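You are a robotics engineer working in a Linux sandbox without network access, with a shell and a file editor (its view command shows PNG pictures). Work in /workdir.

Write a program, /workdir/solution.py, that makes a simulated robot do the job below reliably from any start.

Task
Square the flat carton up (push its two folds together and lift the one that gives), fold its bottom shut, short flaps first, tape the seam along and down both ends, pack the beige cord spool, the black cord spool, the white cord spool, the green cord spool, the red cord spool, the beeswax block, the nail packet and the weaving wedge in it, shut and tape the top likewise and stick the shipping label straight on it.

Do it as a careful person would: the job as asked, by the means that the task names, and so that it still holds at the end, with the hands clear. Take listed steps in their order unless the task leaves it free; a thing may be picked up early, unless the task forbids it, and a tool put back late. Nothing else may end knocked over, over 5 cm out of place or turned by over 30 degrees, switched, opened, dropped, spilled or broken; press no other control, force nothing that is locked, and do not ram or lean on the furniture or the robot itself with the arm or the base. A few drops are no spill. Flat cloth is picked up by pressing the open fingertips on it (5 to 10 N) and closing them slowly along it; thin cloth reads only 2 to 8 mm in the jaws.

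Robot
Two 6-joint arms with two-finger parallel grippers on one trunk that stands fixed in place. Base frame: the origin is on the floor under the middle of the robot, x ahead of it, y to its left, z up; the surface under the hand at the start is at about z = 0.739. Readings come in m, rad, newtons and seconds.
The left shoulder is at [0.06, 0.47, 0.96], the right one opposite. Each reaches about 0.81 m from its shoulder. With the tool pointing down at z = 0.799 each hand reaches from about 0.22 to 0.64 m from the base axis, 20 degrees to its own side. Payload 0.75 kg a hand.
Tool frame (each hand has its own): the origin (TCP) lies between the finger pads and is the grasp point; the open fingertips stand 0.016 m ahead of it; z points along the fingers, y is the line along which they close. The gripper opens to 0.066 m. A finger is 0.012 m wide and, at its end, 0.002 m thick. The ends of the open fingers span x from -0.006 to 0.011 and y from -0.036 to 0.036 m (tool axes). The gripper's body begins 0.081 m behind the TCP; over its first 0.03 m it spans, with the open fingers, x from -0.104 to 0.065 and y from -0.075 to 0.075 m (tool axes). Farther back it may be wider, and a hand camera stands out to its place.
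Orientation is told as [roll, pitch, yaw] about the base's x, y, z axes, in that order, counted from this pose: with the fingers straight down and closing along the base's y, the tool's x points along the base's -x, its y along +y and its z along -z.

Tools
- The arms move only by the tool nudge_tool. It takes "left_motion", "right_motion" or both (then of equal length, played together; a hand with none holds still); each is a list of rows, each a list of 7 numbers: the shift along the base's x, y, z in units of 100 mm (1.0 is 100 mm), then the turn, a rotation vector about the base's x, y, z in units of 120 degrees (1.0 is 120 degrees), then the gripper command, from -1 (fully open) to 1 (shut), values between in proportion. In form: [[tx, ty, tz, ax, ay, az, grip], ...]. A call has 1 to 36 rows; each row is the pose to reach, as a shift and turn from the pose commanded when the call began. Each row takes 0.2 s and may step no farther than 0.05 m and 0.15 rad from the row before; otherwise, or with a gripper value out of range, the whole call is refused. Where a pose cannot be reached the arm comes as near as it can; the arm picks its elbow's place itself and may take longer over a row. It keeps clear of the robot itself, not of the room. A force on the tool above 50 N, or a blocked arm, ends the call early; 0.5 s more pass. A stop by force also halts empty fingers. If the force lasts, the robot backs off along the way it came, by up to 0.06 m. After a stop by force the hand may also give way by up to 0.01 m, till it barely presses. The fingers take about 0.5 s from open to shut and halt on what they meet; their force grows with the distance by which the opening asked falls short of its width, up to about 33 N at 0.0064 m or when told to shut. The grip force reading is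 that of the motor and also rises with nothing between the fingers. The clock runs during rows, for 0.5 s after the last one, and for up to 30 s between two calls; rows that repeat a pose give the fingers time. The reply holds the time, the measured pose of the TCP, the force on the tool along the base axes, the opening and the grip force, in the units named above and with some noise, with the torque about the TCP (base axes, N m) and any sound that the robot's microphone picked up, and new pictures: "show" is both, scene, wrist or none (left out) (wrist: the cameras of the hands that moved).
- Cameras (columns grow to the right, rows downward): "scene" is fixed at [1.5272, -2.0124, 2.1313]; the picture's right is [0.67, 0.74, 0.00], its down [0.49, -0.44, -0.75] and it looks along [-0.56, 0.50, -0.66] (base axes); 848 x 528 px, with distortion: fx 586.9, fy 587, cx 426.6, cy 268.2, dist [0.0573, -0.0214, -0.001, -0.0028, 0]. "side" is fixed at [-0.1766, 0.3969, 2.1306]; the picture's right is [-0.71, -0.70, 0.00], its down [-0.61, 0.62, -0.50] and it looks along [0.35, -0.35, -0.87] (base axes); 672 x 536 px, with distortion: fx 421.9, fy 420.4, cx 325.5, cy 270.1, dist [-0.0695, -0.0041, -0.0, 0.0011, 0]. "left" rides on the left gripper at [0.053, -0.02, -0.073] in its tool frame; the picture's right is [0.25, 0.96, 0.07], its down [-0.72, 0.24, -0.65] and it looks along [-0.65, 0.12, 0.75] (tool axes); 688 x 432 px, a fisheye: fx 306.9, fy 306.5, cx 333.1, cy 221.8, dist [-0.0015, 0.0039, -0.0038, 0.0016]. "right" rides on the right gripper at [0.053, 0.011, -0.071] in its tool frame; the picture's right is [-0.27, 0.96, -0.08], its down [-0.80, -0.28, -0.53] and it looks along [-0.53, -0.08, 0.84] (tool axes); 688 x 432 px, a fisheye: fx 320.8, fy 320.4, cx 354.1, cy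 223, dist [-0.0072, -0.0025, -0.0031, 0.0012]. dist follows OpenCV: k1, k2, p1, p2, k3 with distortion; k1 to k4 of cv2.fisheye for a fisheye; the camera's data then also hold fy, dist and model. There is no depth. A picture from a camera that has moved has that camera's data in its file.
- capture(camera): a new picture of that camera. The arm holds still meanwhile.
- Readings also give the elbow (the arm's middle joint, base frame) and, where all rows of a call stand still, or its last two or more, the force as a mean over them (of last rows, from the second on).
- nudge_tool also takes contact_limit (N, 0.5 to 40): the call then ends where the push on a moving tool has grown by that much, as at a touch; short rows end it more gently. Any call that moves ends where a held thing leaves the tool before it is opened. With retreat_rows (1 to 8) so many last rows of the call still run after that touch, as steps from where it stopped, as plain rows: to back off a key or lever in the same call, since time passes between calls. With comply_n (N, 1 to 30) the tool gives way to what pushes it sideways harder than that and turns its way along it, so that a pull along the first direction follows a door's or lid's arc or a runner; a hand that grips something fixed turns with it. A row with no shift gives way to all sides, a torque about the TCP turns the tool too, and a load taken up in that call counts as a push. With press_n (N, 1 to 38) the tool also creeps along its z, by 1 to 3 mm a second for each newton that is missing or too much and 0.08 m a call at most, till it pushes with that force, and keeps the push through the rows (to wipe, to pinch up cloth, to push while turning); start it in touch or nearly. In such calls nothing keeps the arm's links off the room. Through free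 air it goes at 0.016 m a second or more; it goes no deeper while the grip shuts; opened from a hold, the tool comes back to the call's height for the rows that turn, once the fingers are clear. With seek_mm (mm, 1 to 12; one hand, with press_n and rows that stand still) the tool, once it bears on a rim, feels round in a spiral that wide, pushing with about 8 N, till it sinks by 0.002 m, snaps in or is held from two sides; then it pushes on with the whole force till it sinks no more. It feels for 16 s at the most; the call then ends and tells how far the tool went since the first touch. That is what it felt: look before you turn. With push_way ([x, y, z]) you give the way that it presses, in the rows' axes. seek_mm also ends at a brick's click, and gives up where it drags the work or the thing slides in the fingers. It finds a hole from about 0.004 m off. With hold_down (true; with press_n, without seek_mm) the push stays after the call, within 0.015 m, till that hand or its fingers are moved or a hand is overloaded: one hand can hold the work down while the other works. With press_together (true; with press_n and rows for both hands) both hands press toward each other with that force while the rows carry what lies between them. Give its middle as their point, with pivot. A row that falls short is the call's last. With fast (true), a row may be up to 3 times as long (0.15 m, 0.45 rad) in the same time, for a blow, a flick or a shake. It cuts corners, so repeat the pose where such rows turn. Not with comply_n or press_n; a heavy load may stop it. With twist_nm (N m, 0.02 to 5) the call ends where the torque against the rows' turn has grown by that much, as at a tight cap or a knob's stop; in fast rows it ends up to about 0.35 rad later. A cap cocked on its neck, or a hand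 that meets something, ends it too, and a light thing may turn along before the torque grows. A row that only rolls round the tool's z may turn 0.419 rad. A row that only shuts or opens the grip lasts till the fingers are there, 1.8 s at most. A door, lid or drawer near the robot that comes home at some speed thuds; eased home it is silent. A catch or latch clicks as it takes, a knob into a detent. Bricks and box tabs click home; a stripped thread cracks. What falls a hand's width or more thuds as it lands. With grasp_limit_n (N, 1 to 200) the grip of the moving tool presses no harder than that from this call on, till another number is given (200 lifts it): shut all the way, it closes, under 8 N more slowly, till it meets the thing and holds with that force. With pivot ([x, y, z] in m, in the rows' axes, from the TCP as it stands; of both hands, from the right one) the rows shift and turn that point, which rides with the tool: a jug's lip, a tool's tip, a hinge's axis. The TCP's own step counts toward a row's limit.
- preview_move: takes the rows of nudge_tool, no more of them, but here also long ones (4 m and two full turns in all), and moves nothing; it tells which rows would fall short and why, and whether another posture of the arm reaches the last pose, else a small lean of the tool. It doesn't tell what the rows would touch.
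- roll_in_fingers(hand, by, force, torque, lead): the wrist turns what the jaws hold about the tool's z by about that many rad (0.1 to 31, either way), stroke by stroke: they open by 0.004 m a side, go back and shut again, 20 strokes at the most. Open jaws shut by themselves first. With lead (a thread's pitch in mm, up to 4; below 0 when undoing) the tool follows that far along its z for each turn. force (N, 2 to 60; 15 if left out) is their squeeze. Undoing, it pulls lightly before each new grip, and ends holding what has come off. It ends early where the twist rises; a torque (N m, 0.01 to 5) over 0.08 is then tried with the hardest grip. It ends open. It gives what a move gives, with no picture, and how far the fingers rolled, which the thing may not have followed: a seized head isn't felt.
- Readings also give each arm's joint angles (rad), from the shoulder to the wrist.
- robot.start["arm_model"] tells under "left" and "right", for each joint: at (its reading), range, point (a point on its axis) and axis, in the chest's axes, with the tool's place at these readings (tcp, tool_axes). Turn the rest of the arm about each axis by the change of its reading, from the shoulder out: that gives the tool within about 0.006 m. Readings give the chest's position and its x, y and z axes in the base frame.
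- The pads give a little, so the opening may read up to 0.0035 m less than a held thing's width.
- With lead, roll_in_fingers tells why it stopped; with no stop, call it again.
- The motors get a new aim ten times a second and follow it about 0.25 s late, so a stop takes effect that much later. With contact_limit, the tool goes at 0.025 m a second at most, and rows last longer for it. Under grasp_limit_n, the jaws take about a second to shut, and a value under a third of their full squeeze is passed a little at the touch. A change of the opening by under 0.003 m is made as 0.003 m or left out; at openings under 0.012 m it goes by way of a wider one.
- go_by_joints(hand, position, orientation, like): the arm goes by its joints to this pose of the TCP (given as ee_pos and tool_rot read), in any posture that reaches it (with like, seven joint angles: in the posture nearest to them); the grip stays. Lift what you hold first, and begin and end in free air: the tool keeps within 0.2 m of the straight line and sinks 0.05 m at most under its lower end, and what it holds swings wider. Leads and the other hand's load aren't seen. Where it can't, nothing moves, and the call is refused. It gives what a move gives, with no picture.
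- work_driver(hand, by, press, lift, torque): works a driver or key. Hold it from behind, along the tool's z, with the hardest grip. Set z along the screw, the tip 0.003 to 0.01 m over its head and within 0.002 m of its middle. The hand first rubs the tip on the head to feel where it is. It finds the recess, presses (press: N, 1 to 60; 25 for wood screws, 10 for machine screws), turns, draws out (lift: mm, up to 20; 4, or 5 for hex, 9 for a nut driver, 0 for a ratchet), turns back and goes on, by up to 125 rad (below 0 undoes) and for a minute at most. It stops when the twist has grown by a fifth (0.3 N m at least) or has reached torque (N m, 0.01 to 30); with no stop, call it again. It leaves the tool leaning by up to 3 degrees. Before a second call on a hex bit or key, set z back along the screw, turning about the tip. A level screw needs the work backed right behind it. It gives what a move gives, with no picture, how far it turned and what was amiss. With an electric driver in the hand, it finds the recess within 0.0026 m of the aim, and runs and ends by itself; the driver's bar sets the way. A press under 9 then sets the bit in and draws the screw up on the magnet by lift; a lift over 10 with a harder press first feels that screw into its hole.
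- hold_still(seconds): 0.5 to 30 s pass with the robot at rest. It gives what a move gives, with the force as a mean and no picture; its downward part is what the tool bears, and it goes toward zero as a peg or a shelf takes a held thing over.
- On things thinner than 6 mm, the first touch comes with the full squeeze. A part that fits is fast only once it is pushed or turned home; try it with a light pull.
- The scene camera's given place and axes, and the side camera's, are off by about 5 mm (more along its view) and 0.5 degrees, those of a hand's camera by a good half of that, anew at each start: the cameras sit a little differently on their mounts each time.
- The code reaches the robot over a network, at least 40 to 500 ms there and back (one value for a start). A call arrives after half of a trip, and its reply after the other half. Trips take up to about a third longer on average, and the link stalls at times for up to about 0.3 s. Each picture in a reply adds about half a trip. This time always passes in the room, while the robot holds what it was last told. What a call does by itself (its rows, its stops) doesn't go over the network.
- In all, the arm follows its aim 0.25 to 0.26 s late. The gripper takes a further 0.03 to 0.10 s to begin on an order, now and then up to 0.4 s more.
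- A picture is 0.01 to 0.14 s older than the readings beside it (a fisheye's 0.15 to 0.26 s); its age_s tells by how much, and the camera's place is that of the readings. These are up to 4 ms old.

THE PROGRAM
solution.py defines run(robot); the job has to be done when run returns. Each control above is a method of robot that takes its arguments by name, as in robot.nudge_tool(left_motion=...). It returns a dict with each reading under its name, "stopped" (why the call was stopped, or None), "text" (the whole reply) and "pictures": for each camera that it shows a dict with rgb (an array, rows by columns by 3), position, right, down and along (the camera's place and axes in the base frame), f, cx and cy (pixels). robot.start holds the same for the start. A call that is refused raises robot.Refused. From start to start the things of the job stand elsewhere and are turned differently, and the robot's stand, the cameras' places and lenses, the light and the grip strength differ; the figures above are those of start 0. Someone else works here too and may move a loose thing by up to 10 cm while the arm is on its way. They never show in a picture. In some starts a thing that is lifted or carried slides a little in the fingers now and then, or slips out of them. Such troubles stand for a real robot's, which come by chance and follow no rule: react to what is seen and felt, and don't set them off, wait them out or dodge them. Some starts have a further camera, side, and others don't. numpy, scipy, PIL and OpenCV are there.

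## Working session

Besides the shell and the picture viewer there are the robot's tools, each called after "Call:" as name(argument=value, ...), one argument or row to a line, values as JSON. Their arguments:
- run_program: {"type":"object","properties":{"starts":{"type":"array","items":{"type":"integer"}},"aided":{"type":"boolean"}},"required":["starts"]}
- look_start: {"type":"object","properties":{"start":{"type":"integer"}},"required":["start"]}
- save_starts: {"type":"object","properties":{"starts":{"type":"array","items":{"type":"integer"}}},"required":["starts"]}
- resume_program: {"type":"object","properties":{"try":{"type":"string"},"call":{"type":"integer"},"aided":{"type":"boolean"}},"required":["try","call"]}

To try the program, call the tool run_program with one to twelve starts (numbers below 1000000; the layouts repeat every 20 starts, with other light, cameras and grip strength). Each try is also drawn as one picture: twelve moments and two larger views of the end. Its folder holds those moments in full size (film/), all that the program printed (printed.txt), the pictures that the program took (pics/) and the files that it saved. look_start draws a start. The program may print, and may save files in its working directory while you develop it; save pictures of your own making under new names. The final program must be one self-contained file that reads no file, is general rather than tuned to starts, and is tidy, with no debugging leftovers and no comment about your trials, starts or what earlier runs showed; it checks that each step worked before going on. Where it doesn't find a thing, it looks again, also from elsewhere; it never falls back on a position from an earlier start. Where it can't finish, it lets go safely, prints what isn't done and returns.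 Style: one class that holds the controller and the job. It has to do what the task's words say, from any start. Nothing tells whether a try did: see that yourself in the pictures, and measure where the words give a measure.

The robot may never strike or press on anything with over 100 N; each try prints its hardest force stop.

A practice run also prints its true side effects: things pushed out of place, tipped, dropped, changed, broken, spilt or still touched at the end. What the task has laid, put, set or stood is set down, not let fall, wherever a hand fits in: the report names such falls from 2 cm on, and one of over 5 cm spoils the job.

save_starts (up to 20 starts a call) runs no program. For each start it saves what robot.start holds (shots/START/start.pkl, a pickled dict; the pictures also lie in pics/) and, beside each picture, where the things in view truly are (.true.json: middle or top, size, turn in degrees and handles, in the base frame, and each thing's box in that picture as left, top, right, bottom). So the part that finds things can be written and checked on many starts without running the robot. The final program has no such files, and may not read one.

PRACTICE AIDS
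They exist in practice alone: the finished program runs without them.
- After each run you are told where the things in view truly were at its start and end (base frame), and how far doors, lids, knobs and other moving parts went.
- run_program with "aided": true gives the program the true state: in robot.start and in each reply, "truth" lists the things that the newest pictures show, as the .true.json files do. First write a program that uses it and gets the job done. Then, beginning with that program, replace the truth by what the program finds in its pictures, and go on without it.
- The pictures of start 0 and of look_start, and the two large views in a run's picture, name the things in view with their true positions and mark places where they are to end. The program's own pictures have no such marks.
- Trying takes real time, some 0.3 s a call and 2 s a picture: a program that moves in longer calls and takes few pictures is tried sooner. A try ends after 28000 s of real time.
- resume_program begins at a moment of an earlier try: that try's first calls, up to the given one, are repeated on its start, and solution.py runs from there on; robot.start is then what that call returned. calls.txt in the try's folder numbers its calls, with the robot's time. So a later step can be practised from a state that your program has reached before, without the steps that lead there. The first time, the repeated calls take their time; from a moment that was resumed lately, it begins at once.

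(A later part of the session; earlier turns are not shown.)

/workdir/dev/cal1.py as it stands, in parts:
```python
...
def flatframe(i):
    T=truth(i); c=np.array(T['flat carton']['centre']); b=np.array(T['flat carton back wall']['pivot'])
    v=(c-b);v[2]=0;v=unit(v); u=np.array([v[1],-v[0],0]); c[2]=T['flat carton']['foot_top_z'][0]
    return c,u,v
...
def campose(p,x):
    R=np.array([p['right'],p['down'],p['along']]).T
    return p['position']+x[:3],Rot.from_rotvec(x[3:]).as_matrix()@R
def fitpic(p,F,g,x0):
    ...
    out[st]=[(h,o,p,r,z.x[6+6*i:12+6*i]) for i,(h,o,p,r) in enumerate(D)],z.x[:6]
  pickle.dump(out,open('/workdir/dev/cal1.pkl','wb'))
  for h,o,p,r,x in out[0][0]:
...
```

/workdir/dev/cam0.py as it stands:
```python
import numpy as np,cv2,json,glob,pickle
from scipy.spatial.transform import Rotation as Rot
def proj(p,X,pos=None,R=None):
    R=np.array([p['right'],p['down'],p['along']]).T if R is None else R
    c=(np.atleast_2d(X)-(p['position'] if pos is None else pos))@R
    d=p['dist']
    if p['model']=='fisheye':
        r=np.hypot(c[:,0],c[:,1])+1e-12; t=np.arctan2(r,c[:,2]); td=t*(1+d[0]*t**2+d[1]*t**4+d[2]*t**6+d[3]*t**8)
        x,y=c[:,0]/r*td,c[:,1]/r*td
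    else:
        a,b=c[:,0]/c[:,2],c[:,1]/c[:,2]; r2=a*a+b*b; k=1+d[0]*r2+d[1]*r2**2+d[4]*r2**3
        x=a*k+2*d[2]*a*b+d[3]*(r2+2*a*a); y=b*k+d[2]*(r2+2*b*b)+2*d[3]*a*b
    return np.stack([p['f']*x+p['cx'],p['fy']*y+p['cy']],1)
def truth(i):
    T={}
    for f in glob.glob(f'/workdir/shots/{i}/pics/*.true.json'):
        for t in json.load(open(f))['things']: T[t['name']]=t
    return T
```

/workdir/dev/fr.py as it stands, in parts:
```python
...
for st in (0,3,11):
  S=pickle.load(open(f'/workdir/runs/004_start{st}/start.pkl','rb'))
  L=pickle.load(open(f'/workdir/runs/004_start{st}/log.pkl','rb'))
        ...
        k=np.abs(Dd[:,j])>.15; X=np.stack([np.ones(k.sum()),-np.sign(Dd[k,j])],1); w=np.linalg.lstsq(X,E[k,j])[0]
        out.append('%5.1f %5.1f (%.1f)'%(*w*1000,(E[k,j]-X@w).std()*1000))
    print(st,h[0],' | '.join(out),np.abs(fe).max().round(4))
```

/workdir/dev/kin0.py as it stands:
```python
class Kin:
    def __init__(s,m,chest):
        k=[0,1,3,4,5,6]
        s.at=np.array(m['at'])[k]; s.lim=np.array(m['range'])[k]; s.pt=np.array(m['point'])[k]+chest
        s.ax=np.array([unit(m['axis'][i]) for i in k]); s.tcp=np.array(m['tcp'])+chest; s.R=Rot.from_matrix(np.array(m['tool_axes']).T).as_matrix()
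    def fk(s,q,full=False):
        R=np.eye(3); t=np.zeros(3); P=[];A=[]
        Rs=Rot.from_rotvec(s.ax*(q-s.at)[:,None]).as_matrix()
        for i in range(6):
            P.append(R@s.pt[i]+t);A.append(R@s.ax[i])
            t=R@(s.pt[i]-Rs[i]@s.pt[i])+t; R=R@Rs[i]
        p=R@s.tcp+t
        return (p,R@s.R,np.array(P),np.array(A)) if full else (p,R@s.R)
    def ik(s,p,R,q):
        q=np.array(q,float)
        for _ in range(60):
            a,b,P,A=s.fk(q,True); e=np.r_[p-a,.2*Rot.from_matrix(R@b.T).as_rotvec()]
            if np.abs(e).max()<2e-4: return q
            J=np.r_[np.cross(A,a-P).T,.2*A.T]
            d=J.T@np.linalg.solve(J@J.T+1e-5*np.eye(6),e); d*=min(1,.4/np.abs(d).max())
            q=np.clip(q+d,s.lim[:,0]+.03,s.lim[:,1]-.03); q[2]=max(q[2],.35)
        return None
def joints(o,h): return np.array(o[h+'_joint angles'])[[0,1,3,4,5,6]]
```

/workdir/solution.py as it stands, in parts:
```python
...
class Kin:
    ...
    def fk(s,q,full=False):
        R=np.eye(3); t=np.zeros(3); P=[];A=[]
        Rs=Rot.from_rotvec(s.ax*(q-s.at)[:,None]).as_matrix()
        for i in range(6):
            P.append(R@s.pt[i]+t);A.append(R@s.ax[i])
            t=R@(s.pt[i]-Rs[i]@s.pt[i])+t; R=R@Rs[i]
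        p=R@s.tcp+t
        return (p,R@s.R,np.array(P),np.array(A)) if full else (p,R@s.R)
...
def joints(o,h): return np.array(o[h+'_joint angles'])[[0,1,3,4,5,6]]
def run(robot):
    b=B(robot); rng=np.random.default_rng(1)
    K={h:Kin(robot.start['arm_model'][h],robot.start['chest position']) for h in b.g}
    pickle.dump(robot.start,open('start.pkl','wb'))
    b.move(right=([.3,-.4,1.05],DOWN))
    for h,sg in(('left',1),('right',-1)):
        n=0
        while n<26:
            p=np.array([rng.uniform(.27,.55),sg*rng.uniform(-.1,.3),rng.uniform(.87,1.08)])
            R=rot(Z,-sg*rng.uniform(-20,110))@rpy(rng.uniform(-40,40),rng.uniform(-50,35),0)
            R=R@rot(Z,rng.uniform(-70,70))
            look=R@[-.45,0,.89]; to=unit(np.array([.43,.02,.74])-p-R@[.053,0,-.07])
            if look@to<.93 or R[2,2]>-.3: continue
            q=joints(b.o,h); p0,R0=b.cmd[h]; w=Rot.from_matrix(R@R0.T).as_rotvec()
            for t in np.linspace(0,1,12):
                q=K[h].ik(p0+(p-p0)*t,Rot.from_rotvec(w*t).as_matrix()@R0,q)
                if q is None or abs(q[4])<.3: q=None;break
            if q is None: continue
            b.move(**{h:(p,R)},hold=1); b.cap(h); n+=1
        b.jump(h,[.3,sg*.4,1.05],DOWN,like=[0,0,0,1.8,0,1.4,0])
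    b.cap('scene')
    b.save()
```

```bash
cd /workdir; cat > dev/cal3.py <<'E'
from cal1 import *
out=pickle.load(open('/workdir/dev/cal1.pkl','rb')); C={}
for st in out:
    S=pickle.load(open(f'/workdir/runs/004_start{st}/start.pkl','rb')); C[st]={'F':flatframe(st)}
    for h in('left','right'):
        K=Kin(S['arm_model'][h],S['chest position']); D=[d for d in out[st][0] if d[0]==h]; pre=[]
        for _,o,p,r,x in D:
            q=joints(o,h); a,R=K.fk(q); Rc=np.array([p['right'],p['down'],p['along']]).T
            pre.append((q,R.T@(p['position']-a),R.T@Rc,campose(p,x)))
        def res(z):
            E=[]
            for q,cp,cR,(tp,tR) in pre:
                a,R=K.fk(q+z[:6]); Rm=R@Rot.from_rotvec(z[9:12]).as_matrix()@cR
                E.append(np.r_[(a+R@(cp+z[6:9])+Rm@[0,0,.2]-tp-tR@[0,0,.2])*1000,np.degrees(Rot.from_matrix(Rm@tR.T).as_rotvec())*3])
            return np.r_[np.ravel(E),z/np.repeat([.03,.03,.003,.005],3)]
        f=least_squares(res,np.zeros(12),x_scale=.01,loss='cauchy',f_scale=2); C[st][h]=f.x; print(st,h,(f.x*1000).round())
pickle.dump(C,open('/workdir/dev/calib.pkl','wb'))
E
(cd dev; python3 cal3.py); mkdir -p dev/src; cat > dev/src/00_head.py <<'E'
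"""Square up a flat carton, tape its bottom, pack it, tape its top and label it."""
import cv2
import numpy as np
from scipy.ndimage import map_coordinates
from scipy.optimize import least_squares
from scipy.spatial.transform import Rotation

X, Y, Z = np.eye(3)
DOWN = np.diag([-1.0, 1.0, -1.0])
HANDS = ("left", "right")
SIDE = {"left": 1, "right": -1}
JOINTS = [0, 1, 3, 4, 5, 6]
OPEN = 0.066


def unit(v):
    v = np.asarray(v, float)
    return v / np.linalg.norm(v, axis=-1, keepdims=True)


def exp_rot(w):
    return cv2.Rodrigues(np.asarray(w, float))[0]


def log_rot(R):
    return Rotation.from_matrix(R).as_rotvec()


def rot(axis, degrees):
    return exp_rot(unit(axis) * np.radians(degrees))


def tool_axes(z, y):
    """Tool axes with the fingers along z, closing as nearly along y as they can."""
    z = unit(z)
    y = unit(y - z * np.dot(y, z))
    return np.stack([np.cross(y, z), y, z], 1)


def arm_of(model, chest):
    return dict(at=np.array(model["at"])[JOINTS], range=np.array(model["range"])[JOINTS],
                point=np.array(model["point"])[JOINTS] + chest, axis=unit(np.array(model["axis"])[JOINTS]),
                tcp=np.array(model["tcp"]) + chest,
                tool=Rotation.from_matrix(np.array(model["tool_axes"]).T).as_matrix())


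def chain(arm, q):
    """TCP, tool axes, and a point on and the direction of each joint's axis."""
    R, t, points, axes = np.eye(3), np.zeros(3), np.empty((6, 3)), np.empty((6, 3))
    for i in range(6):
        points[i], axes[i] = R @ arm["point"][i] + t, R @ arm["axis"][i]
        R = R @ exp_rot(arm["axis"][i] * (q[i] - arm["at"][i]))
        t = points[i] - R @ arm["point"][i]
    return R @ arm["tcp"] + t, R @ arm["tool"], points, axes


def jacobian(p, points, axes):
    return np.r_[np.cross(axes, p - points).T, axes.T]


def solve_ik(arm, p, R, q):
    """Joint angles near q that give the pose, or None."""
    weight = np.array([1, 1, 1, 0.2, 0.2, 0.2])
    low, high = arm["range"][:, 0] + 0.04, arm["range"][:, 1] - 0.04
    low[2] = 0.3
    for _ in range(80):
        at, turned, points, axes = chain(arm, q)
        miss = np.r_[p - at, log_rot(R @ turned.T)] * weight
        if np.abs(miss).max() < 1e-4:
            return q
        J = jacobian(at, points, axes) * weight[:, None]
        step = J.T @ np.linalg.solve(J @ J.T + 1e-5 * np.eye(6), miss)
        q = np.clip(q + step * min(1, 0.3 / np.abs(step).max()), low, high)
    return None


E
cat > dev/base2.py <<'E'
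import pickle, os, time, sys
np.set_printoptions(precision=3,suppress=True,linewidth=200)
LOG=open('log.txt','w',buffering=1)
def log(*a): print(*a,file=LOG)
class B:
    LAG=np.zeros(6)
    def __init__(s,robot):
        s.r=robot; s.o=robot.start; s.log=[]; s.calls=[]; s.t0=time.time(); s.n=0
        s.st=int(os.getcwd().split('start')[-1].split('_')[0])
        S=pickle.load(open(f'/workdir/shots/{s.st%20}/start.pkl','rb'))
        s.arm={h:arm_of(S['arm_model'][h],S['chest position']) for h in HANDS}
        C=pickle.load(open('/workdir/dev/calib.pkl','rb'))[s.st]; s.off={h:C[h][:6] for h in HANDS}; s.F=C['F']
        s.aim={h:s.q(h) for h in HANDS}; s.sent={h:s.q(h)-s.off[h] for h in HANDS}; s.trim={h:np.zeros(6) for h in HANDS}
        s.gap={h:0 if s.o[h+'_finger_force']>3 else s.o[h+'_finger_gap'] for h in HANDS}
    def q(s,h): return np.array(s.o[h+'_joint angles'])[JOINTS]+s.off[h]
    def pose(s,h): return chain(s.arm[h],s.q(h))[:2]
    def goal(s,h): return chain(s.arm[h],s.aim[h])[:2]
    def move(s,step=0.03,turn=.12,hold=0,**kw):
        goals={h:kw.pop(h) for h in HANDS if h in kw}
        goals={h:(g if isinstance(g,list) else [g]) for h,g in goals.items()}
        path={h:[] for h in goals}; last={h:s.goal(h) for h in goals}; q=dict(s.aim)
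        for k in range(max(map(len,goals.values()))):
            n=1
            for h,g in goals.items():
                p0,R0=last[h]; g=g[min(k,len(g)-1)]
                n=max(n,int(np.ceil(np.linalg.norm(g[0]-p0)/step)),int(np.ceil(np.linalg.norm(log_rot(g[1]@R0.T))/turn)))
            for h,g in goals.items():
                p0,R0=last[h]; g=g[min(k,len(g)-1)]
                if len(g)>2: s.gap[h]=g[2]
                w=log_rot(g[1]@R0.T)
                for i in range(1,n+1):
                    qq=solve_ik(s.arm[h],p0+(g[0]-p0)*i/n,exp_rot(w*i/n)@R0,q[h])
                    if qq is None: raise RuntimeError(f'no ik {h} wp{k} {i}/{n} {g[0]} {q[h]}')
                    q[h]=qq; path[h].append((qq,s.gap[h]))
                last[h]=(np.array(g[0],float),g[1])
        for h in path: path[h]+=[path[h][-1]]*hold
        return s.play(path,**kw)
    def play(s,path,quiet=False,**kw):
        N=len(next(iter(path.values())))
        for a in range(0,N,36):
            args={}
            for h in path:
                p0,R0=chain(s.arm[h],s.sent[h])[:2]; rows=[]; qs=[s.sent[h]]
                for q,g in path[h][a:a+36]:
                    s.aim[h]=q; s.sent[h]=q-s.off[h]+s.trim[h]; p,R=chain(s.arm[h],s.sent[h])[:2]; qs.append(s.sent[h])
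                    rows.append([*(p-p0)*10,*log_rot(R@R0.T)/np.radians(120),float(np.clip(1-2*g/OPEN,-1,1))])
                args[h+'_motion']=rows; s.calls.append([h,np.array(qs),s.q(h)-s.off[h]])
            s.o=s.r.nudge_tool(**args,**kw); s.n+=1
            for i,h in enumerate(path):
                s.calls[i-len(path)].append(s.q(h)-s.off[h])
                if not quiet: s.say(h)
            s.extra()
            if s.o['stopped']:
                for h in path: s.aim[h]=s.q(h); s.sent[h]=s.q(h)-s.off[h]; s.trim[h]=np.zeros(6)
                break
        return s.o
    def settle(s,*hs,tol=.0015,n=5):
        for i in range(n):
            bad=[h for h in hs if np.linalg.norm(s.pose(h)[0]-s.goal(h)[0])>tol]
            if not bad: break
            for h in bad: s.trim[h]=s.trim[h]+np.clip(s.aim[h]-s.q(h),-.04,.04)
            s.play({h:[(s.aim[h],s.gap[h])]*2 for h in bad},quiet=True)
        for h in hs: s.say(h)
    def extra(s):
        for l in s.o['text'].split('\n'):
            if not l.startswith(('left_','right_','time','chest','left joints allow','right joints allow','stops so far')): log('   TEXT:',l)
    def say(s,h):
        p,R=s.pose(h); a,b=s.goal(h)
        log('#%d'%s.n,h[0],'t%.0f'%s.o['time'],p,'e',((p-a)*1000).round().astype(int),np.degrees(log_rot(R@b.T)).round(1),'F',np.round(s.o[h+'_wrist_force']).astype(int),'gap%.0f'%(s.o[h+'_finger_gap']*1000),'q',s.q(h).round(1))
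    def ik(s,h,p,R,like=None):
        sol=[]
        for q4 in(0,1.5,-1.5,2.8,-2.8):
            for q5 in(1,-1):
                for q6 in(-2,0,2):
                    q=solve_ik(s.arm[h],p,R,np.array([.5,.4,1.6,q4,q5,q6]))
                    if q is not None: sol.append(q)
        like=np.array([0,0,0,0,1.,0]) if like is None else like
        return min(sol,key=lambda q:((q-like)**2).sum())
    def jump(s,h,p,R,like=None):
        q=s.ik(h,np.array(p,float),R,like); s.aim[h]=q; s.trim[h]=np.zeros(6); s.sent[h]=q-s.off[h]; p,R=chain(s.arm[h],s.sent[h])[:2]
        s.o=s.r.go_by_joints(hand=h,position=list(p),orientation=list(Rotation.from_matrix(R@DOWN).as_euler('xyz')),like=list(np.insert(s.sent[h],2,0))); s.n+=1
        s.say(h); s.extra()
    def grip(s,h,g,hold=3,**kw): return s.move(**{h:(*s.goal(h),g)},hold=hold,**kw)
    def shift(s,h,d,**kw): p,R=s.goal(h); return s.move(**{h:(p+d,R)},**kw)
    def wait(s,t): s.o=s.r.hold_still(seconds=t); s.n+=1; s.extra()
    def cap(s,c,name=None):
        o=s.r.capture(camera=c); s.n+=1
        s.log.append((c,{k:v for k,v in s.o.items() if k!='pictures'},o))
        cv2.imwrite('c%02d_%s.png'%(len(s.log)-1,c),o['pictures'][c]['rgb'][...,::-1]); log('  cap',len(s.log)-1,c)
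        if 'truth' in o: s.truth(o)
        return o
    def truth(s,o=None,show=True):
        o=o or s.o
        T={t['name'].replace('flat carton ',''):t for t in o.get('truth') or []}
        if show:
            c=T.get('flat carton',{}); i=T.get('inside',{})
            log('   TRUTH',c.get('centre'),c.get('yaw'),c.get('tilt'),i.get('top'),i.get('yaw'),' '.join('%s=%.0f'%(n[0]+n.split()[1][0].upper(),t['now']) for n,t in T.items() if 'now' in t and abs(t['now'])>.5))
        return T
    def save(s): pickle.dump((s.log,s.calls),open('log.pkl','wb'))
def run(robot):
    b=B(robot)
    try: exp(b)
    finally: b.save()
E
cat > dev/e3.py <<'E'
def exp(b):
    c,u,v=b.F
    b.jump('left',[.36,.2,.98],DOWN); b.jump('right',[.36,-.2,.98],DOWN)
    rng=np.random.default_rng(0)
    q0=dict(b.aim)
    for k in range(24):
        n=[4,8,16][k%3]
        b.play({h:[(q,OPEN) for q in np.linspace(b.aim[h],q0[h]+rng.uniform(-1,1,6)*[.1,.1,.1,.15,.15,.15],n+1)[1:]] for h in HANDS},quiet=True)
    # look at right hand with left camera
    P=np.array([.38,-.03,.93]); 
    RL=tool_axes([0,-1,-.9],X)
    b.jump('left',P+[0,.11,.02],RL)
    for g in (OPEN,0):
        for a in (0,45,90,-90):
            b.move(right=(P,rot(Z,a)@DOWN,g),hold=3); b.cap('left')
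    b.cap('right')
    b.move(left=(P+[0,.17,.13],RL)); b.cap('left')
    b.move(right=(P,DOWN)); b.cap('left')
    b.move(right=(P,rot(Z,90)@DOWN,.03)); b.cap('left')
E
cat > dev/mk.sh <<'E'
cd /workdir; cat dev/src/00_head.py dev/base2.py dev/$1.py > solution.py
E
sh dev/mk.sh e3
```

```text
0 left [-14.   2.  -5.  35.  12. -75.   0.   3.  -0.   3.   0.   0.]
0 right [-33.  10. -20.  53.  60. -74.  -2.  -1.   2.  -7.  -3.  -1.]
3 left [  52.   14.  -14. -140.   -5.   14.    3.    2.    1.   -3.    6.   -1.]
3 right [-15.  12. -14.  10.  40.   5.  -8.  -5.   7.  -4.   2.   0.]
11 left [-17. -11.  15.  62. -27.  43.  -4.   2.  -2.   1.  -1.  -1.]
11 right [  0.  12. -14. -35.  40. -32.  -4.  -5.   5.   3.   1.  -0.]
```

Call:
run_program(
  starts=[0],
)

```text
start 0: the program ran to its end; ended at 126 s after 50 calls; force stops 0; side effects: none; picture: runs/005_start0/film.png
truly, at the start (base frame, m): flat carton middle [0.435, 0.1, 0.741], turned -93.0 degrees; beige cord spool middle [0.423, 0.411, 0.761], turned -72.0 degrees; flat carton inside top [0.39, 0.102, 0.828], turned -93.0 degrees; black cord spool middle [0.318, 0.325, 0.761], turned -52.0 degrees; white cord spool middle [0.34, 0.416, 0.761], turned 34.0 degrees; green cord spool middle [0.618, 0.433, 0.761], turned 58.0 degrees; red cord spool middle [0.554, 0.403, 0.761], turned 98.0 degrees; beeswax block middle [0.501, 0.32, 0.751], turned -81.0 degrees; nail packet middle [0.411, 0.338, 0.755], turned -13.0 degrees; weaving wedge middle [0.619, 0.325, 0.749], turned -83.0 degrees; shipping label middle [0.565, -0.292, 0.814], turned -93.0 degrees; flat carton back bottom flap middle [0.332, -0.065, 0.751], turned to 0.0 degrees (shut 90.0, open 0.0); flat carton front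 bottom flap middle [0.341, 0.105, 0.741], turned to 0.0 degrees (shut 90.0, open 0.0); flat carton left bottom flap middle [0.347, 0.14, 0.748], turned to 0.0 degrees (shut 90.0, open 0.0); flat carton back wall middle [0.426, -0.07, 0.751], turned to 178.0 degrees (shut 90.0, open 0.0); flat carton left wall middle [0.436, 0.135, 0.748], turned to 2.0 degrees (shut 90.0, open 0.0)
truly, at the end (base frame, m): beige cord spool middle [0.423, 0.411, 0.761], turned -72.0 degrees; flat carton inside top [0.39, 0.102, 0.828], turned -93.0 degrees; black cord spool middle [0.318, 0.325, 0.761], turned -52.0 degrees; white cord spool middle [0.34, 0.416, 0.761], turned 34.0 degrees; green cord spool middle [0.618, 0.433, 0.761], turned 58.0 degrees; red cord spool middle [0.554, 0.403, 0.761], turned 98.0 degrees; beeswax block middle [0.501, 0.32, 0.751], turned -81.0 degrees; nail packet middle [0.411, 0.338, 0.755], turned -13.0 degrees; weaving wedge middle [0.619, 0.325, 0.749], turned -83.0 degrees; shipping label middle [0.565, -0.292, 0.814], turned -93.0 degrees; flat carton back bottom flap middle [0.332, -0.065, 0.751], turned to 0.0 degrees (shut 90.0, open 0.0); flat carton back wall middle [0.426, -0.07, 0.751], turned to 178.0 degrees (shut 90.0, open 0.0); flat carton back top flap middle [0.52, -0.075, 0.751], turned to 0.0 degrees (shut 90.0, open 0.0); flat carton front bottom flap middle [0.341, 0.105, 0.741], turned to 0.0 degrees (shut 90.0, open 0.0); flat carton left bottom flap middle [0.347, 0.14, 0.748], turned to 0.0 degrees (shut 90.0, open 0.0); flat carton left wall middle [0.436, 0.135, 0.748], turned to 2.0 degrees (shut 90.0, open 0.0)
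truly, parts that move: flat carton back bottom flap turns from 90 (shut) to 0 (open) degrees: 0 at the start, 0 to 0 on the way, 0 at the end; flat carton front bottom flap turns from 90 (shut) to 0 (open) degrees: 0 at the start, 0 to 0 on the way, 0 at the end; flat carton left bottom flap turns from 90 (shut) to 0 (open) degrees: 0 at the start, 0 to 0 on the way, 0 at the end; flat carton back wall turns from 90 (shut) to 0 (open) degrees: 178 at the start, 178 to 178 on the way, 178 at the end; flat carton left wall turns from 90 (shut) to 0 (open) degrees: 2 at the start, 2 to 2 on the way, 2 at the end; flat carton left top flap turns from 90 (shut) to 0 (open) degrees: 0 at the start, 0 to 0 on the way, 0 at the end; flat carton front top flap turns from 90 (shut) to 0 (open) degrees: 0 at the start, 0 to 0 on the way, 0 at the end; flat carton back top flap turns from 90 (shut) to 0 (open) degrees: 0 at the start, 0 to 0 on the way, 0 at the end
```

```bash
cd /workdir; cat > dev/t1.py <<'E'
import sys; sys.path.insert(0,'/workdir/dev')
from cam0 import *
exec(open('/workdir/dev/src/00_head.py').read())
np.set_printoptions(precision=3,suppress=True,linewidth=200)
L,C=pickle.load(open('runs/005_start0/log.pkl','rb'))
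for h in HANDS:
    D=[c for c in C if c[0]==h][:24]
    d=np.array([c[1][-1]-c[2] for c in D]); e=np.array([c[3]-c[1][-1] for c in D]); out=[]
    for j in range(6):
        k=np.abs(d[:,j])>.04; A=np.stack([np.ones(k.sum()),-np.sign(d[k,j])],1); w=np.linalg.lstsq(A,e[k,j])[0]
        out.append('%5.1f %5.1f (%.1f)'%(*w*1000,(e[k,j]-A@w).std()*1000))
    print(h[0],' | '.join(out))
    if h=='left':
      for j in(1,2): 
        o=np.argsort(d[:,j]); print([(int(d[i,j]*1000),int(e[i,j]*1000),len(D[i][1])-1) for i in o])
S=pickle.load(open('shots/0/start.pkl','rb')); cal=pickle.load(open('dev/calib.pkl','rb'))[0]
arm={h:arm_of(S['arm_model'][h],S['chest position']) for h in HANDS}
def camtrue(h,o,p):
    q=np.array(o[h+'_joint angles'])[JOINTS]; a,R=chain(arm[h],q)[:2]; Rc=np.array([p['right'],p['down'],p['along']]).T
    z=cal[h]; a2,R2=chain(arm[h],q+z[:6])[:2]
    return a2+R2@(R.T@(p['position']-a)+z[6:9]),R2@exp_rot(z[9:])@R.T@Rc
ims=[]
for i,pl,off in((0,'xz',.034),(4,'xz',.001),(2,'yz',-.003),(6,'yz',-.003),(7,'yz',.006),(10,'xz',0),(9,'yz',0),(11,'yz',0)):
    h,o,c=L[i]; p=c['pictures'][h]; a,R=chain(arm['right'],np.array(o['right_joint angles'])[JOINTS]+cal['right'][:6])[:2]
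    sc=2.5 if i<8 else 1.4
    U,V=np.meshgrid((np.arange(380)-190)/sc/1000,(np.arange(420)-360)/sc/1000)
    P=np.stack([U,U*0+off,V] if pl=='xz' else [U*0+off,U,V],-1).reshape(-1,3)@R.T+a
    m=proj(p,P,*camtrue(h,o,p)).reshape(420,380,2).astype(np.float32)
    im=cv2.remap(p['rgb'][...,::-1],m[...,0],m[...,1],cv2.INTER_CUBIC); im=(255*(im/255.)**.6).astype(np.uint8)
    for x in range(-140,141,20):
        for z in range(-260,21,20): cv2.circle(im,(int(190+x*sc),int(360+z*sc)),1,(0,0,255) if x==0 or z==0 else (0,255,255),-1)
    cv2.putText(im,pl,(3,15),0,.6,(0,255,0),1); ims.append(im)
cv2.imwrite('pics/a.png',np.vstack([np.hstack(ims[:4]),np.hstack(ims[4:])]))
E
python3 dev/t1.py
```

```text
l  -0.2   2.4 (1.6) |  15.5  12.3 (2.1) |   8.7   7.7 (2.6) |   0.0   4.5 (2.4) |   0.5   6.1 (3.2) |   0.3   3.0 (2.7)
[(-160, 26, 8), (-143, 29, 16), (-99, 29, 8), (-84, 30, 8), (-76, 25, 8), (-58, 27, 8), (-56, 26, 8), (-51, 23, 4), (-51, 26, 4), (-50, 29, 4), (-46, 30, 8), (-38, 26, 4), (-28, 25, 4), (-28, 24, 16), (-16, 16, 8), (-4, 4, 16), (17, 3, 16), (44, 6, 16), (49, 0, 16), (65, 4, 4), (75, 2, 16), (94, 5, 4), (102, 2, 16), (121, 2, 4)]
[(-153, 12, 16), (-132, 17, 16), (-104, 20, 16), (-104, 13, 4), (-67, 15, 4), (-64, 20, 4), (-61, 14, 4), (-57, 15, 8), (-55, 19, 4), (-42, 14, 8), (-21, 17, 4), (-12, 12, 4), (-9, 7, 8), (-9, 11, 16), (2, 1, 16), (35, 0, 16), (40, 0, 8), (50, -2, 8), (51, 0, 16), (69, 1, 4), (80, 0, 16), (124, 1, 8), (149, 0, 8), (153, 5, 8)]
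r   1.0   2.8 (1.5) |  15.5  11.9 (2.0) |   8.6   8.0 (2.3) |   0.6   3.8 (2.2) |   0.8   5.2 (2.0) |   1.1   3.0 (3.2)
```

View /workdir/pics/a.png

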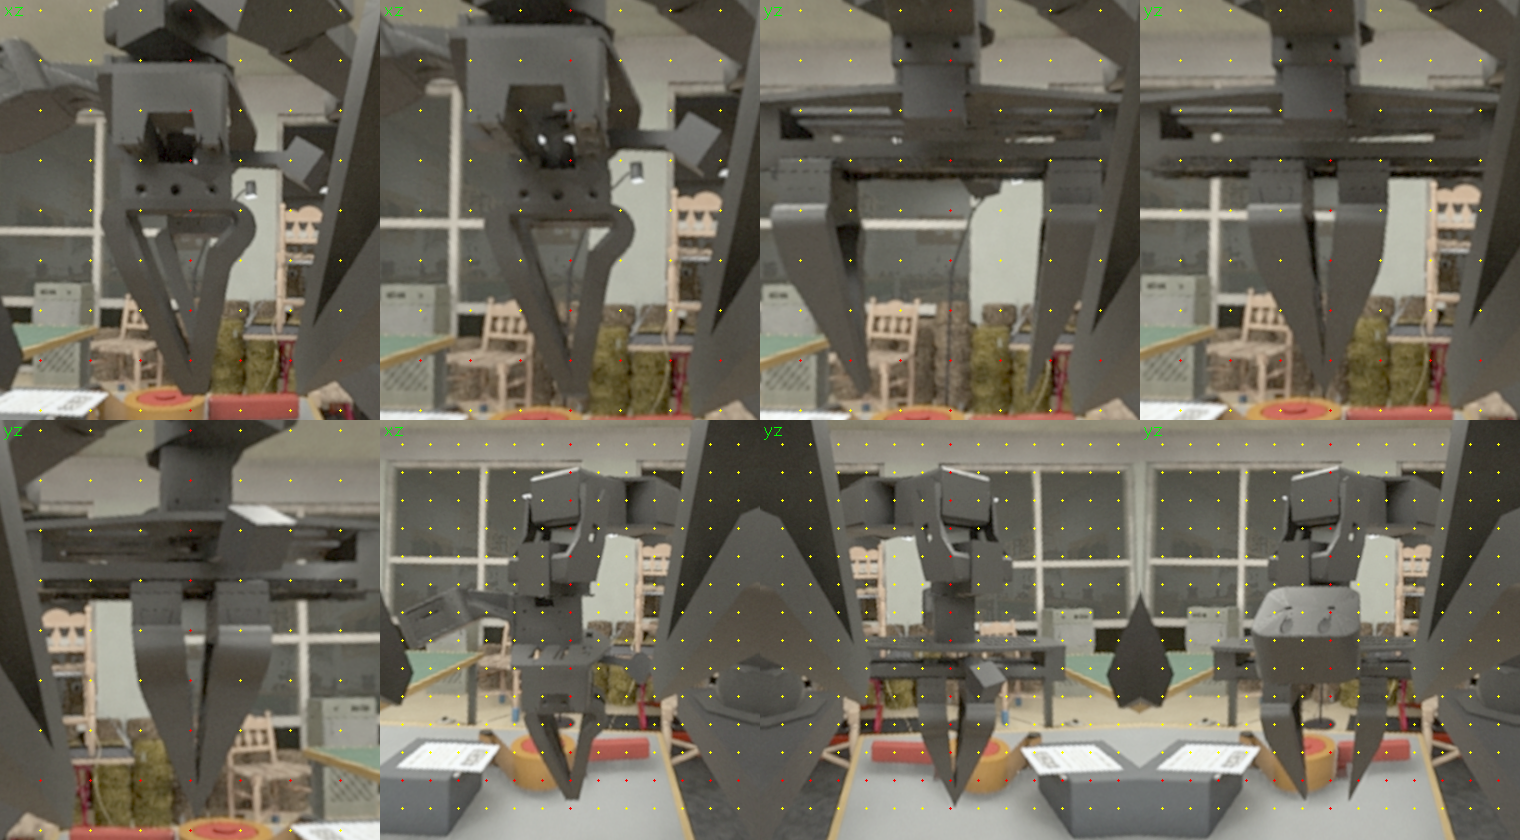

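```bash
cd /workdir
cat > dev/t2.py <<'E'
import sys; sys.path.insert(0,'/workdir/dev')
from cam0 import *
exec(open('/workdir/dev/src/00_head.py').read())
np.set_printoptions(precision=3,suppress=True,linewidth=200)
S=pickle.load(open('shots/0/start.pkl','rb'))
arm={h:arm_of(S['arm_model'][h],S['chest position']) for h in HANDS}
for st in(0,3,11):
  L=pickle.load(open(f'runs/004_start{st}/log.pkl','rb'))
  for h in HANDS:
    T=[]
    for hh,o,c in L:
        if hh==h:
            p,R,P,A=chain(arm[h],np.array(o[h+'_joint angles'])[JOINTS]); T.append(jacobian(p,P,A).T@np.r_[o[h+'_wrist_force'],o[h+'_ft_torque']])
    print(st,h,np.percentile(T,20,axis=0),np.percentile(T,80,axis=0))
ims=[]
for i,c,z in((19,'scene',.741),(19,'scene',.833),(3,'side',.833),(2,'scene',.833)):
    s=pickle.load(open(f'shots/{i}/start.pkl','rb')); p=s['pictures'][c]
    U,V=np.meshgrid(.7-np.arange(700)/500,1.0-np.arange(500)/500)
    m=proj(p,np.stack([V,U,U*0+z],-1).reshape(-1,3)).reshape(500,700,2).astype(np.float32)
    im=cv2.remap(p['rgb'][...,::-1],m[...,0],m[...,1],cv2.INTER_CUBIC)
    for x in range(0,700,50):
        for y in range(0,500,50): cv2.circle(im,(x,y),1,(0,0,255) if x==350 or y==400 else (0,255,255),-1)
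    ims.append(im)
cv2.imwrite('pics/a.png',np.vstack([np.hstack(ims[:2]),np.hstack(ims[2:])]))
E
python3 dev/t2.py
```

```text
0 left [-0.272 -0.168 -1.629 -0.211 -0.963 -0.034] [0.789 0.95  2.182 0.09  1.333 0.026]
0 right [-0.345 -0.1   -1.73  -0.151 -1.071 -0.037] [0.364 0.647 1.867 0.128 1.128 0.002]
3 left [-0.538 -0.078 -1.152 -0.213 -0.885 -0.033] [0.57  0.862 2.05  0.055 1.402 0.018]
3 right [-0.356  0.006 -1.43  -0.101 -0.918 -0.032] [0.403 0.743 2.032 0.086 1.392 0.004]
11 left [-0.261 -0.188 -1.788 -0.177 -1.214 -0.026] [0.684 1.027 2.276 0.128 1.533 0.012]
11 right [-0.603  0.018 -1.868 -0.252 -1.192 -0.038] [0.301 0.905 1.984 0.148 1.437 0.009]
```

View /workdir/pics/a.png

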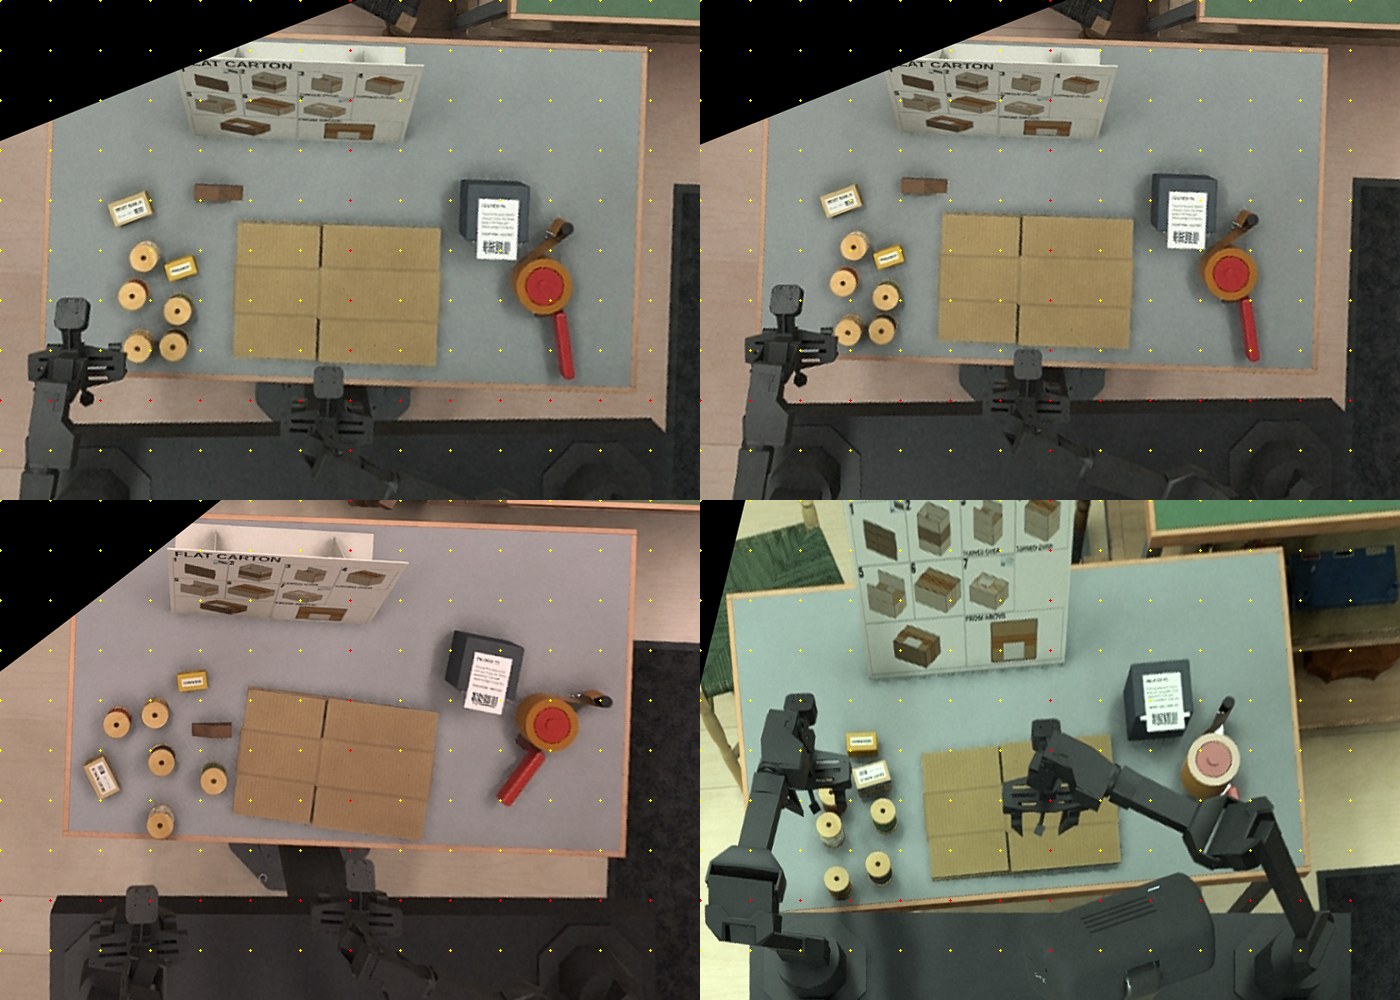

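```bash
cd /workdir; python3 - <<'E'
s=open('dev/base2.py').read()
s=s.replace("LAG=np.zeros(6)","LAG=np.array([.0026,.012,.008,.004,.0055,.003]); BIAS=np.array([0,.0155,.0087,0,0,0])")
s=s.replace("s.gap={h:0 if","s.lead={h:np.zeros(6) for h in HANDS}\n        s.gap={h:0 if")
s=s.replace("s.aim[h]=q; s.sent[h]=q-s.off[h]+s.trim[h];","s.lead[h]=np.clip(s.lead[h]+3*(q-s.aim[h]),-s.LAG,s.LAG); s.aim[h]=q; s.sent[h]=q-s.off[h]+s.trim[h]+s.lead[h]-s.BIAS;")
s=s.replace("s.sent[h]=q-s.off[h]; p,R","s.sent[h]=q-s.off[h]-s.BIAS; p,R")
s=s.replace("s.calls[i-len(path)].append(s.q(h)-s.off[h])","s.calls[i-len(path)]+=[s.q(h)-s.off[h],np.r_[s.o[h+'_wrist_force'],s.o[h+'_ft_torque']]]")
s=s.replace("step=0.03,turn=.12","step=0.025,turn=.1")
s=s.replace("class B:","def tip(p,R,y=0,g=None):\n    r=(p-R@[.003,y,.015],R)\n    return r if g is None else r+(g,)\nclass B:")
open('dev/base2.py','w').write(s)
E
cat > dev/e4.py <<'E'
def exp(b):
    c,u,v=b.F; A=c+.12*v; C=c-.29*v
    RL=tool_axes(-Z-.5*v,v); RR=tool_axes(-Z+.6*v,v)
    b.jump('left',*tip(A+.02*v+.06*Z,RL)); b.jump('right',*tip(C-.02*v+.06*Z,RR))
    b.move(left=tip(A+.008*v+.001*Z,RL,g=0),right=tip(C-.008*v+.009*Z,RR,g=0),step=.01)
    b.settle('left','right',tol=.001); b.cap('left');b.cap('right'); b.cap('side')
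    b.move(left=tip(A+.001*Z,RL),right=tip(C+.009*Z,RR),step=.003)
    K=np.array([150,265,227,40,200,10.])
    for f in range(6):
        for h in HANDS:
            p,R,P,Ax=chain(b.arm[h],b.aim[h]); b.trim[h]=b.trim[h]+jacobian(p,P,Ax)[:3].T@(-SIDE[h]*v*5)/K
        b.play({h:[(b.aim[h],0)]*3 for h in HANDS}); b.truth()
    for k in range(3):
        b.shift('right',.008*Z,step=.002); b.truth()
    b.cap('left');b.cap('right')
    b.shift('right',-.024*Z,step=.004)
    for k in range(3):
        for h in HANDS: b.trim[h]=b.trim[h]*(2-k)/(3-k)
        b.play({h:[(b.aim[h],0)]*2 for h in HANDS})
    b.move(left=tip(A+.02*v+.08*Z,RL),right=tip(C-.02*v+.12*Z,RR))
    b.cap('side')
    d=rot(Z,40)@u; R=tool_axes(d-.62*Z,-Z); log(R)
    E=c-.1364*u-.135*v+.006*Z
    b.jump('right',*tip(E-.01*u+.06*Z,R,.034)); b.grip('right',OPEN)
    b.move(right=tip(E-.012*u,R,.034),step=.01); b.settle('right',tol=.001); b.cap('right')
    b.shift('right',.022*u,step=.003); b.cap('right')
    for k in range(3):
        b.shift('right',.012*Z+.004*u,step=.003); b.truth()
    b.cap('right'); b.cap('side')
E
sh dev/mk.sh e4
```

```text
(no output)
```

Call:
run_program(
  starts=[0],
  aided=true,
)

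```text
start 0: the program crashed; ended at 44 s after 30 calls; force stops 0; side effects: none; picture: runs/006_start0/film.png
truly, at the start (base frame, m): flat carton middle [0.435, 0.1, 0.741], turned -93.0 degrees; beige cord spool middle [0.423, 0.411, 0.761], turned -72.0 degrees; flat carton inside top [0.39, 0.102, 0.828], turned -93.0 degrees; black cord spool middle [0.318, 0.325, 0.761], turned -52.0 degrees; white cord spool middle [0.34, 0.416, 0.761], turned 34.0 degrees; green cord spool middle [0.618, 0.433, 0.761], turned 58.0 degrees; red cord spool middle [0.554, 0.403, 0.761], turned 98.0 degrees; beeswax block middle [0.501, 0.32, 0.751], turned -81.0 degrees; nail packet middle [0.411, 0.338, 0.755], turned -13.0 degrees; weaving wedge middle [0.619, 0.325, 0.749], turned -83.0 degrees; shipping label middle [0.565, -0.292, 0.814], turned -93.0 degrees; flat carton back bottom flap middle [0.332, -0.065, 0.751], turned to 0.0 degrees (shut 90.0, open 0.0); flat carton front bottom flap middle [0.341, 0.105, 0.741], turned to 0.0 degrees (shut 90.0, open 0.0); flat carton left bottom flap middle [0.347, 0.14, 0.748], turned to 0.0 degrees (shut 90.0, open 0.0); flat carton back wall middle [0.426, -0.07, 0.751], turned to 178.0 degrees (shut 90.0, open 0.0); flat carton left wall middle [0.436, 0.135, 0.748], turned to 2.0 degrees (shut 90.0, open 0.0)
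truly, at the end (base frame, m): flat carton middle [0.438, 0.102, 0.741], turned -92.0 degrees; beige cord spool middle [0.423, 0.411, 0.761], turned -72.0 degrees; flat carton inside top [0.393, 0.103, 0.828], turned -92.0 degrees; black cord spool middle [0.318, 0.325, 0.761], turned -52.0 degrees; white cord spool middle [0.34, 0.416, 0.761], turned 34.0 degrees; green cord spool middle [0.618, 0.433, 0.761], turned 58.0 degrees; red cord spool middle [0.554, 0.403, 0.761], turned 98.0 degrees; beeswax block middle [0.501, 0.32, 0.751], turned -81.0 degrees; nail packet middle [0.411, 0.338, 0.755], turned -13.0 degrees; weaving wedge middle [0.619, 0.325, 0.749], turned -83.0 degrees; shipping label middle [0.565, -0.292, 0.814], turned -93.0 degrees; flat carton left wall middle [0.439, 0.137, 0.748], turned to 2.0 degrees (shut 90.0, open 0.0); flat carton left top flap middle [0.529, 0.133, 0.748], turned to 0.0 degrees (shut 90.0, open 0.0); flat carton left bottom flap middle [0.349, 0.14, 0.748], turned to 0.0 degrees (shut 90.0, open 0.0); flat carton right wall middle [0.43, -0.103, 0.744], turned to 2.0 degrees (shut 90.0, open 0.0); flat carton right bottom flap middle [0.34, -0.1, 0.744], turned to -0.0 degrees (shut 90.0, open 0.0)
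truly, parts that move: flat carton back bottom flap turns from 90 (shut) to 0 (open) degrees: 0 at the start, 0 to 0 on the way, 0 at the end; flat carton front bottom flap turns from 90 (shut) to 0 (open) degrees: 0 at the start, 0 to 0 on the way, 0 at the end; flat carton left bottom flap turns from 90 (shut) to 0 (open) degrees: 0 at the start, 0 to 0 on the way, 0 at the end; flat carton back wall turns from 90 (shut) to 0 (open) degrees: 178 at the start, 166.6 to 178 on the way, 178 at the end; flat carton left wall turns from 90 (shut) to 0 (open) degrees: 2 at the start, 2 to 13.4 on the way, 2 at the end; flat carton left top flap turns from 90 (shut) to 0 (open) degrees: 0 at the start, 0 to 0 on the way, 0 at the end; flat carton front top flap turns from 90 (shut) to 0 (open) degrees: 0 at the start, 0 to 0 on the way, 0 at the end; flat carton back top flap turns from 90 (shut) to 0 (open) degrees: 0 at the start, 0 to 0 on the way, 0 at the end
Traceback (most recent call last):
  File "solution.py", line 182, in run
    try: exp(b)
         ~~~^^^
  File "solution.py", line 207, in exp
    b.jump('right',*tip(E-.01*u+.06*Z,R,.034)); b.grip('right',OPEN)
    ~~~~~~^^^^^^^^^^^^^^^^^^^^^^^^^^^^^^^^^^^^
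  File "solution.py", line 161, in jump
    s.o=s.r.go_by_joints(hand=h,position=list(p),orientation=list(Rotation.from_matrix(R@DOWN).as_euler('xyz')),like=list(np.insert(s.sent[h],2,0))); s.n+=1
        ~~~~~~~~~~~~~~~~^^^^^^^^^^^^^^^^^^^^^^^^^^^^^^^^^^^^^^^^^^^^^^^^^^^^^^^^^^^^^^^^^^^^^^^^^^^^^^^^^^^^^^^^^^^^^^^^^^^^^^^^^^^^^^^^^^^^^^^^^^^^
Refused: it found no way there; nothing moved
```

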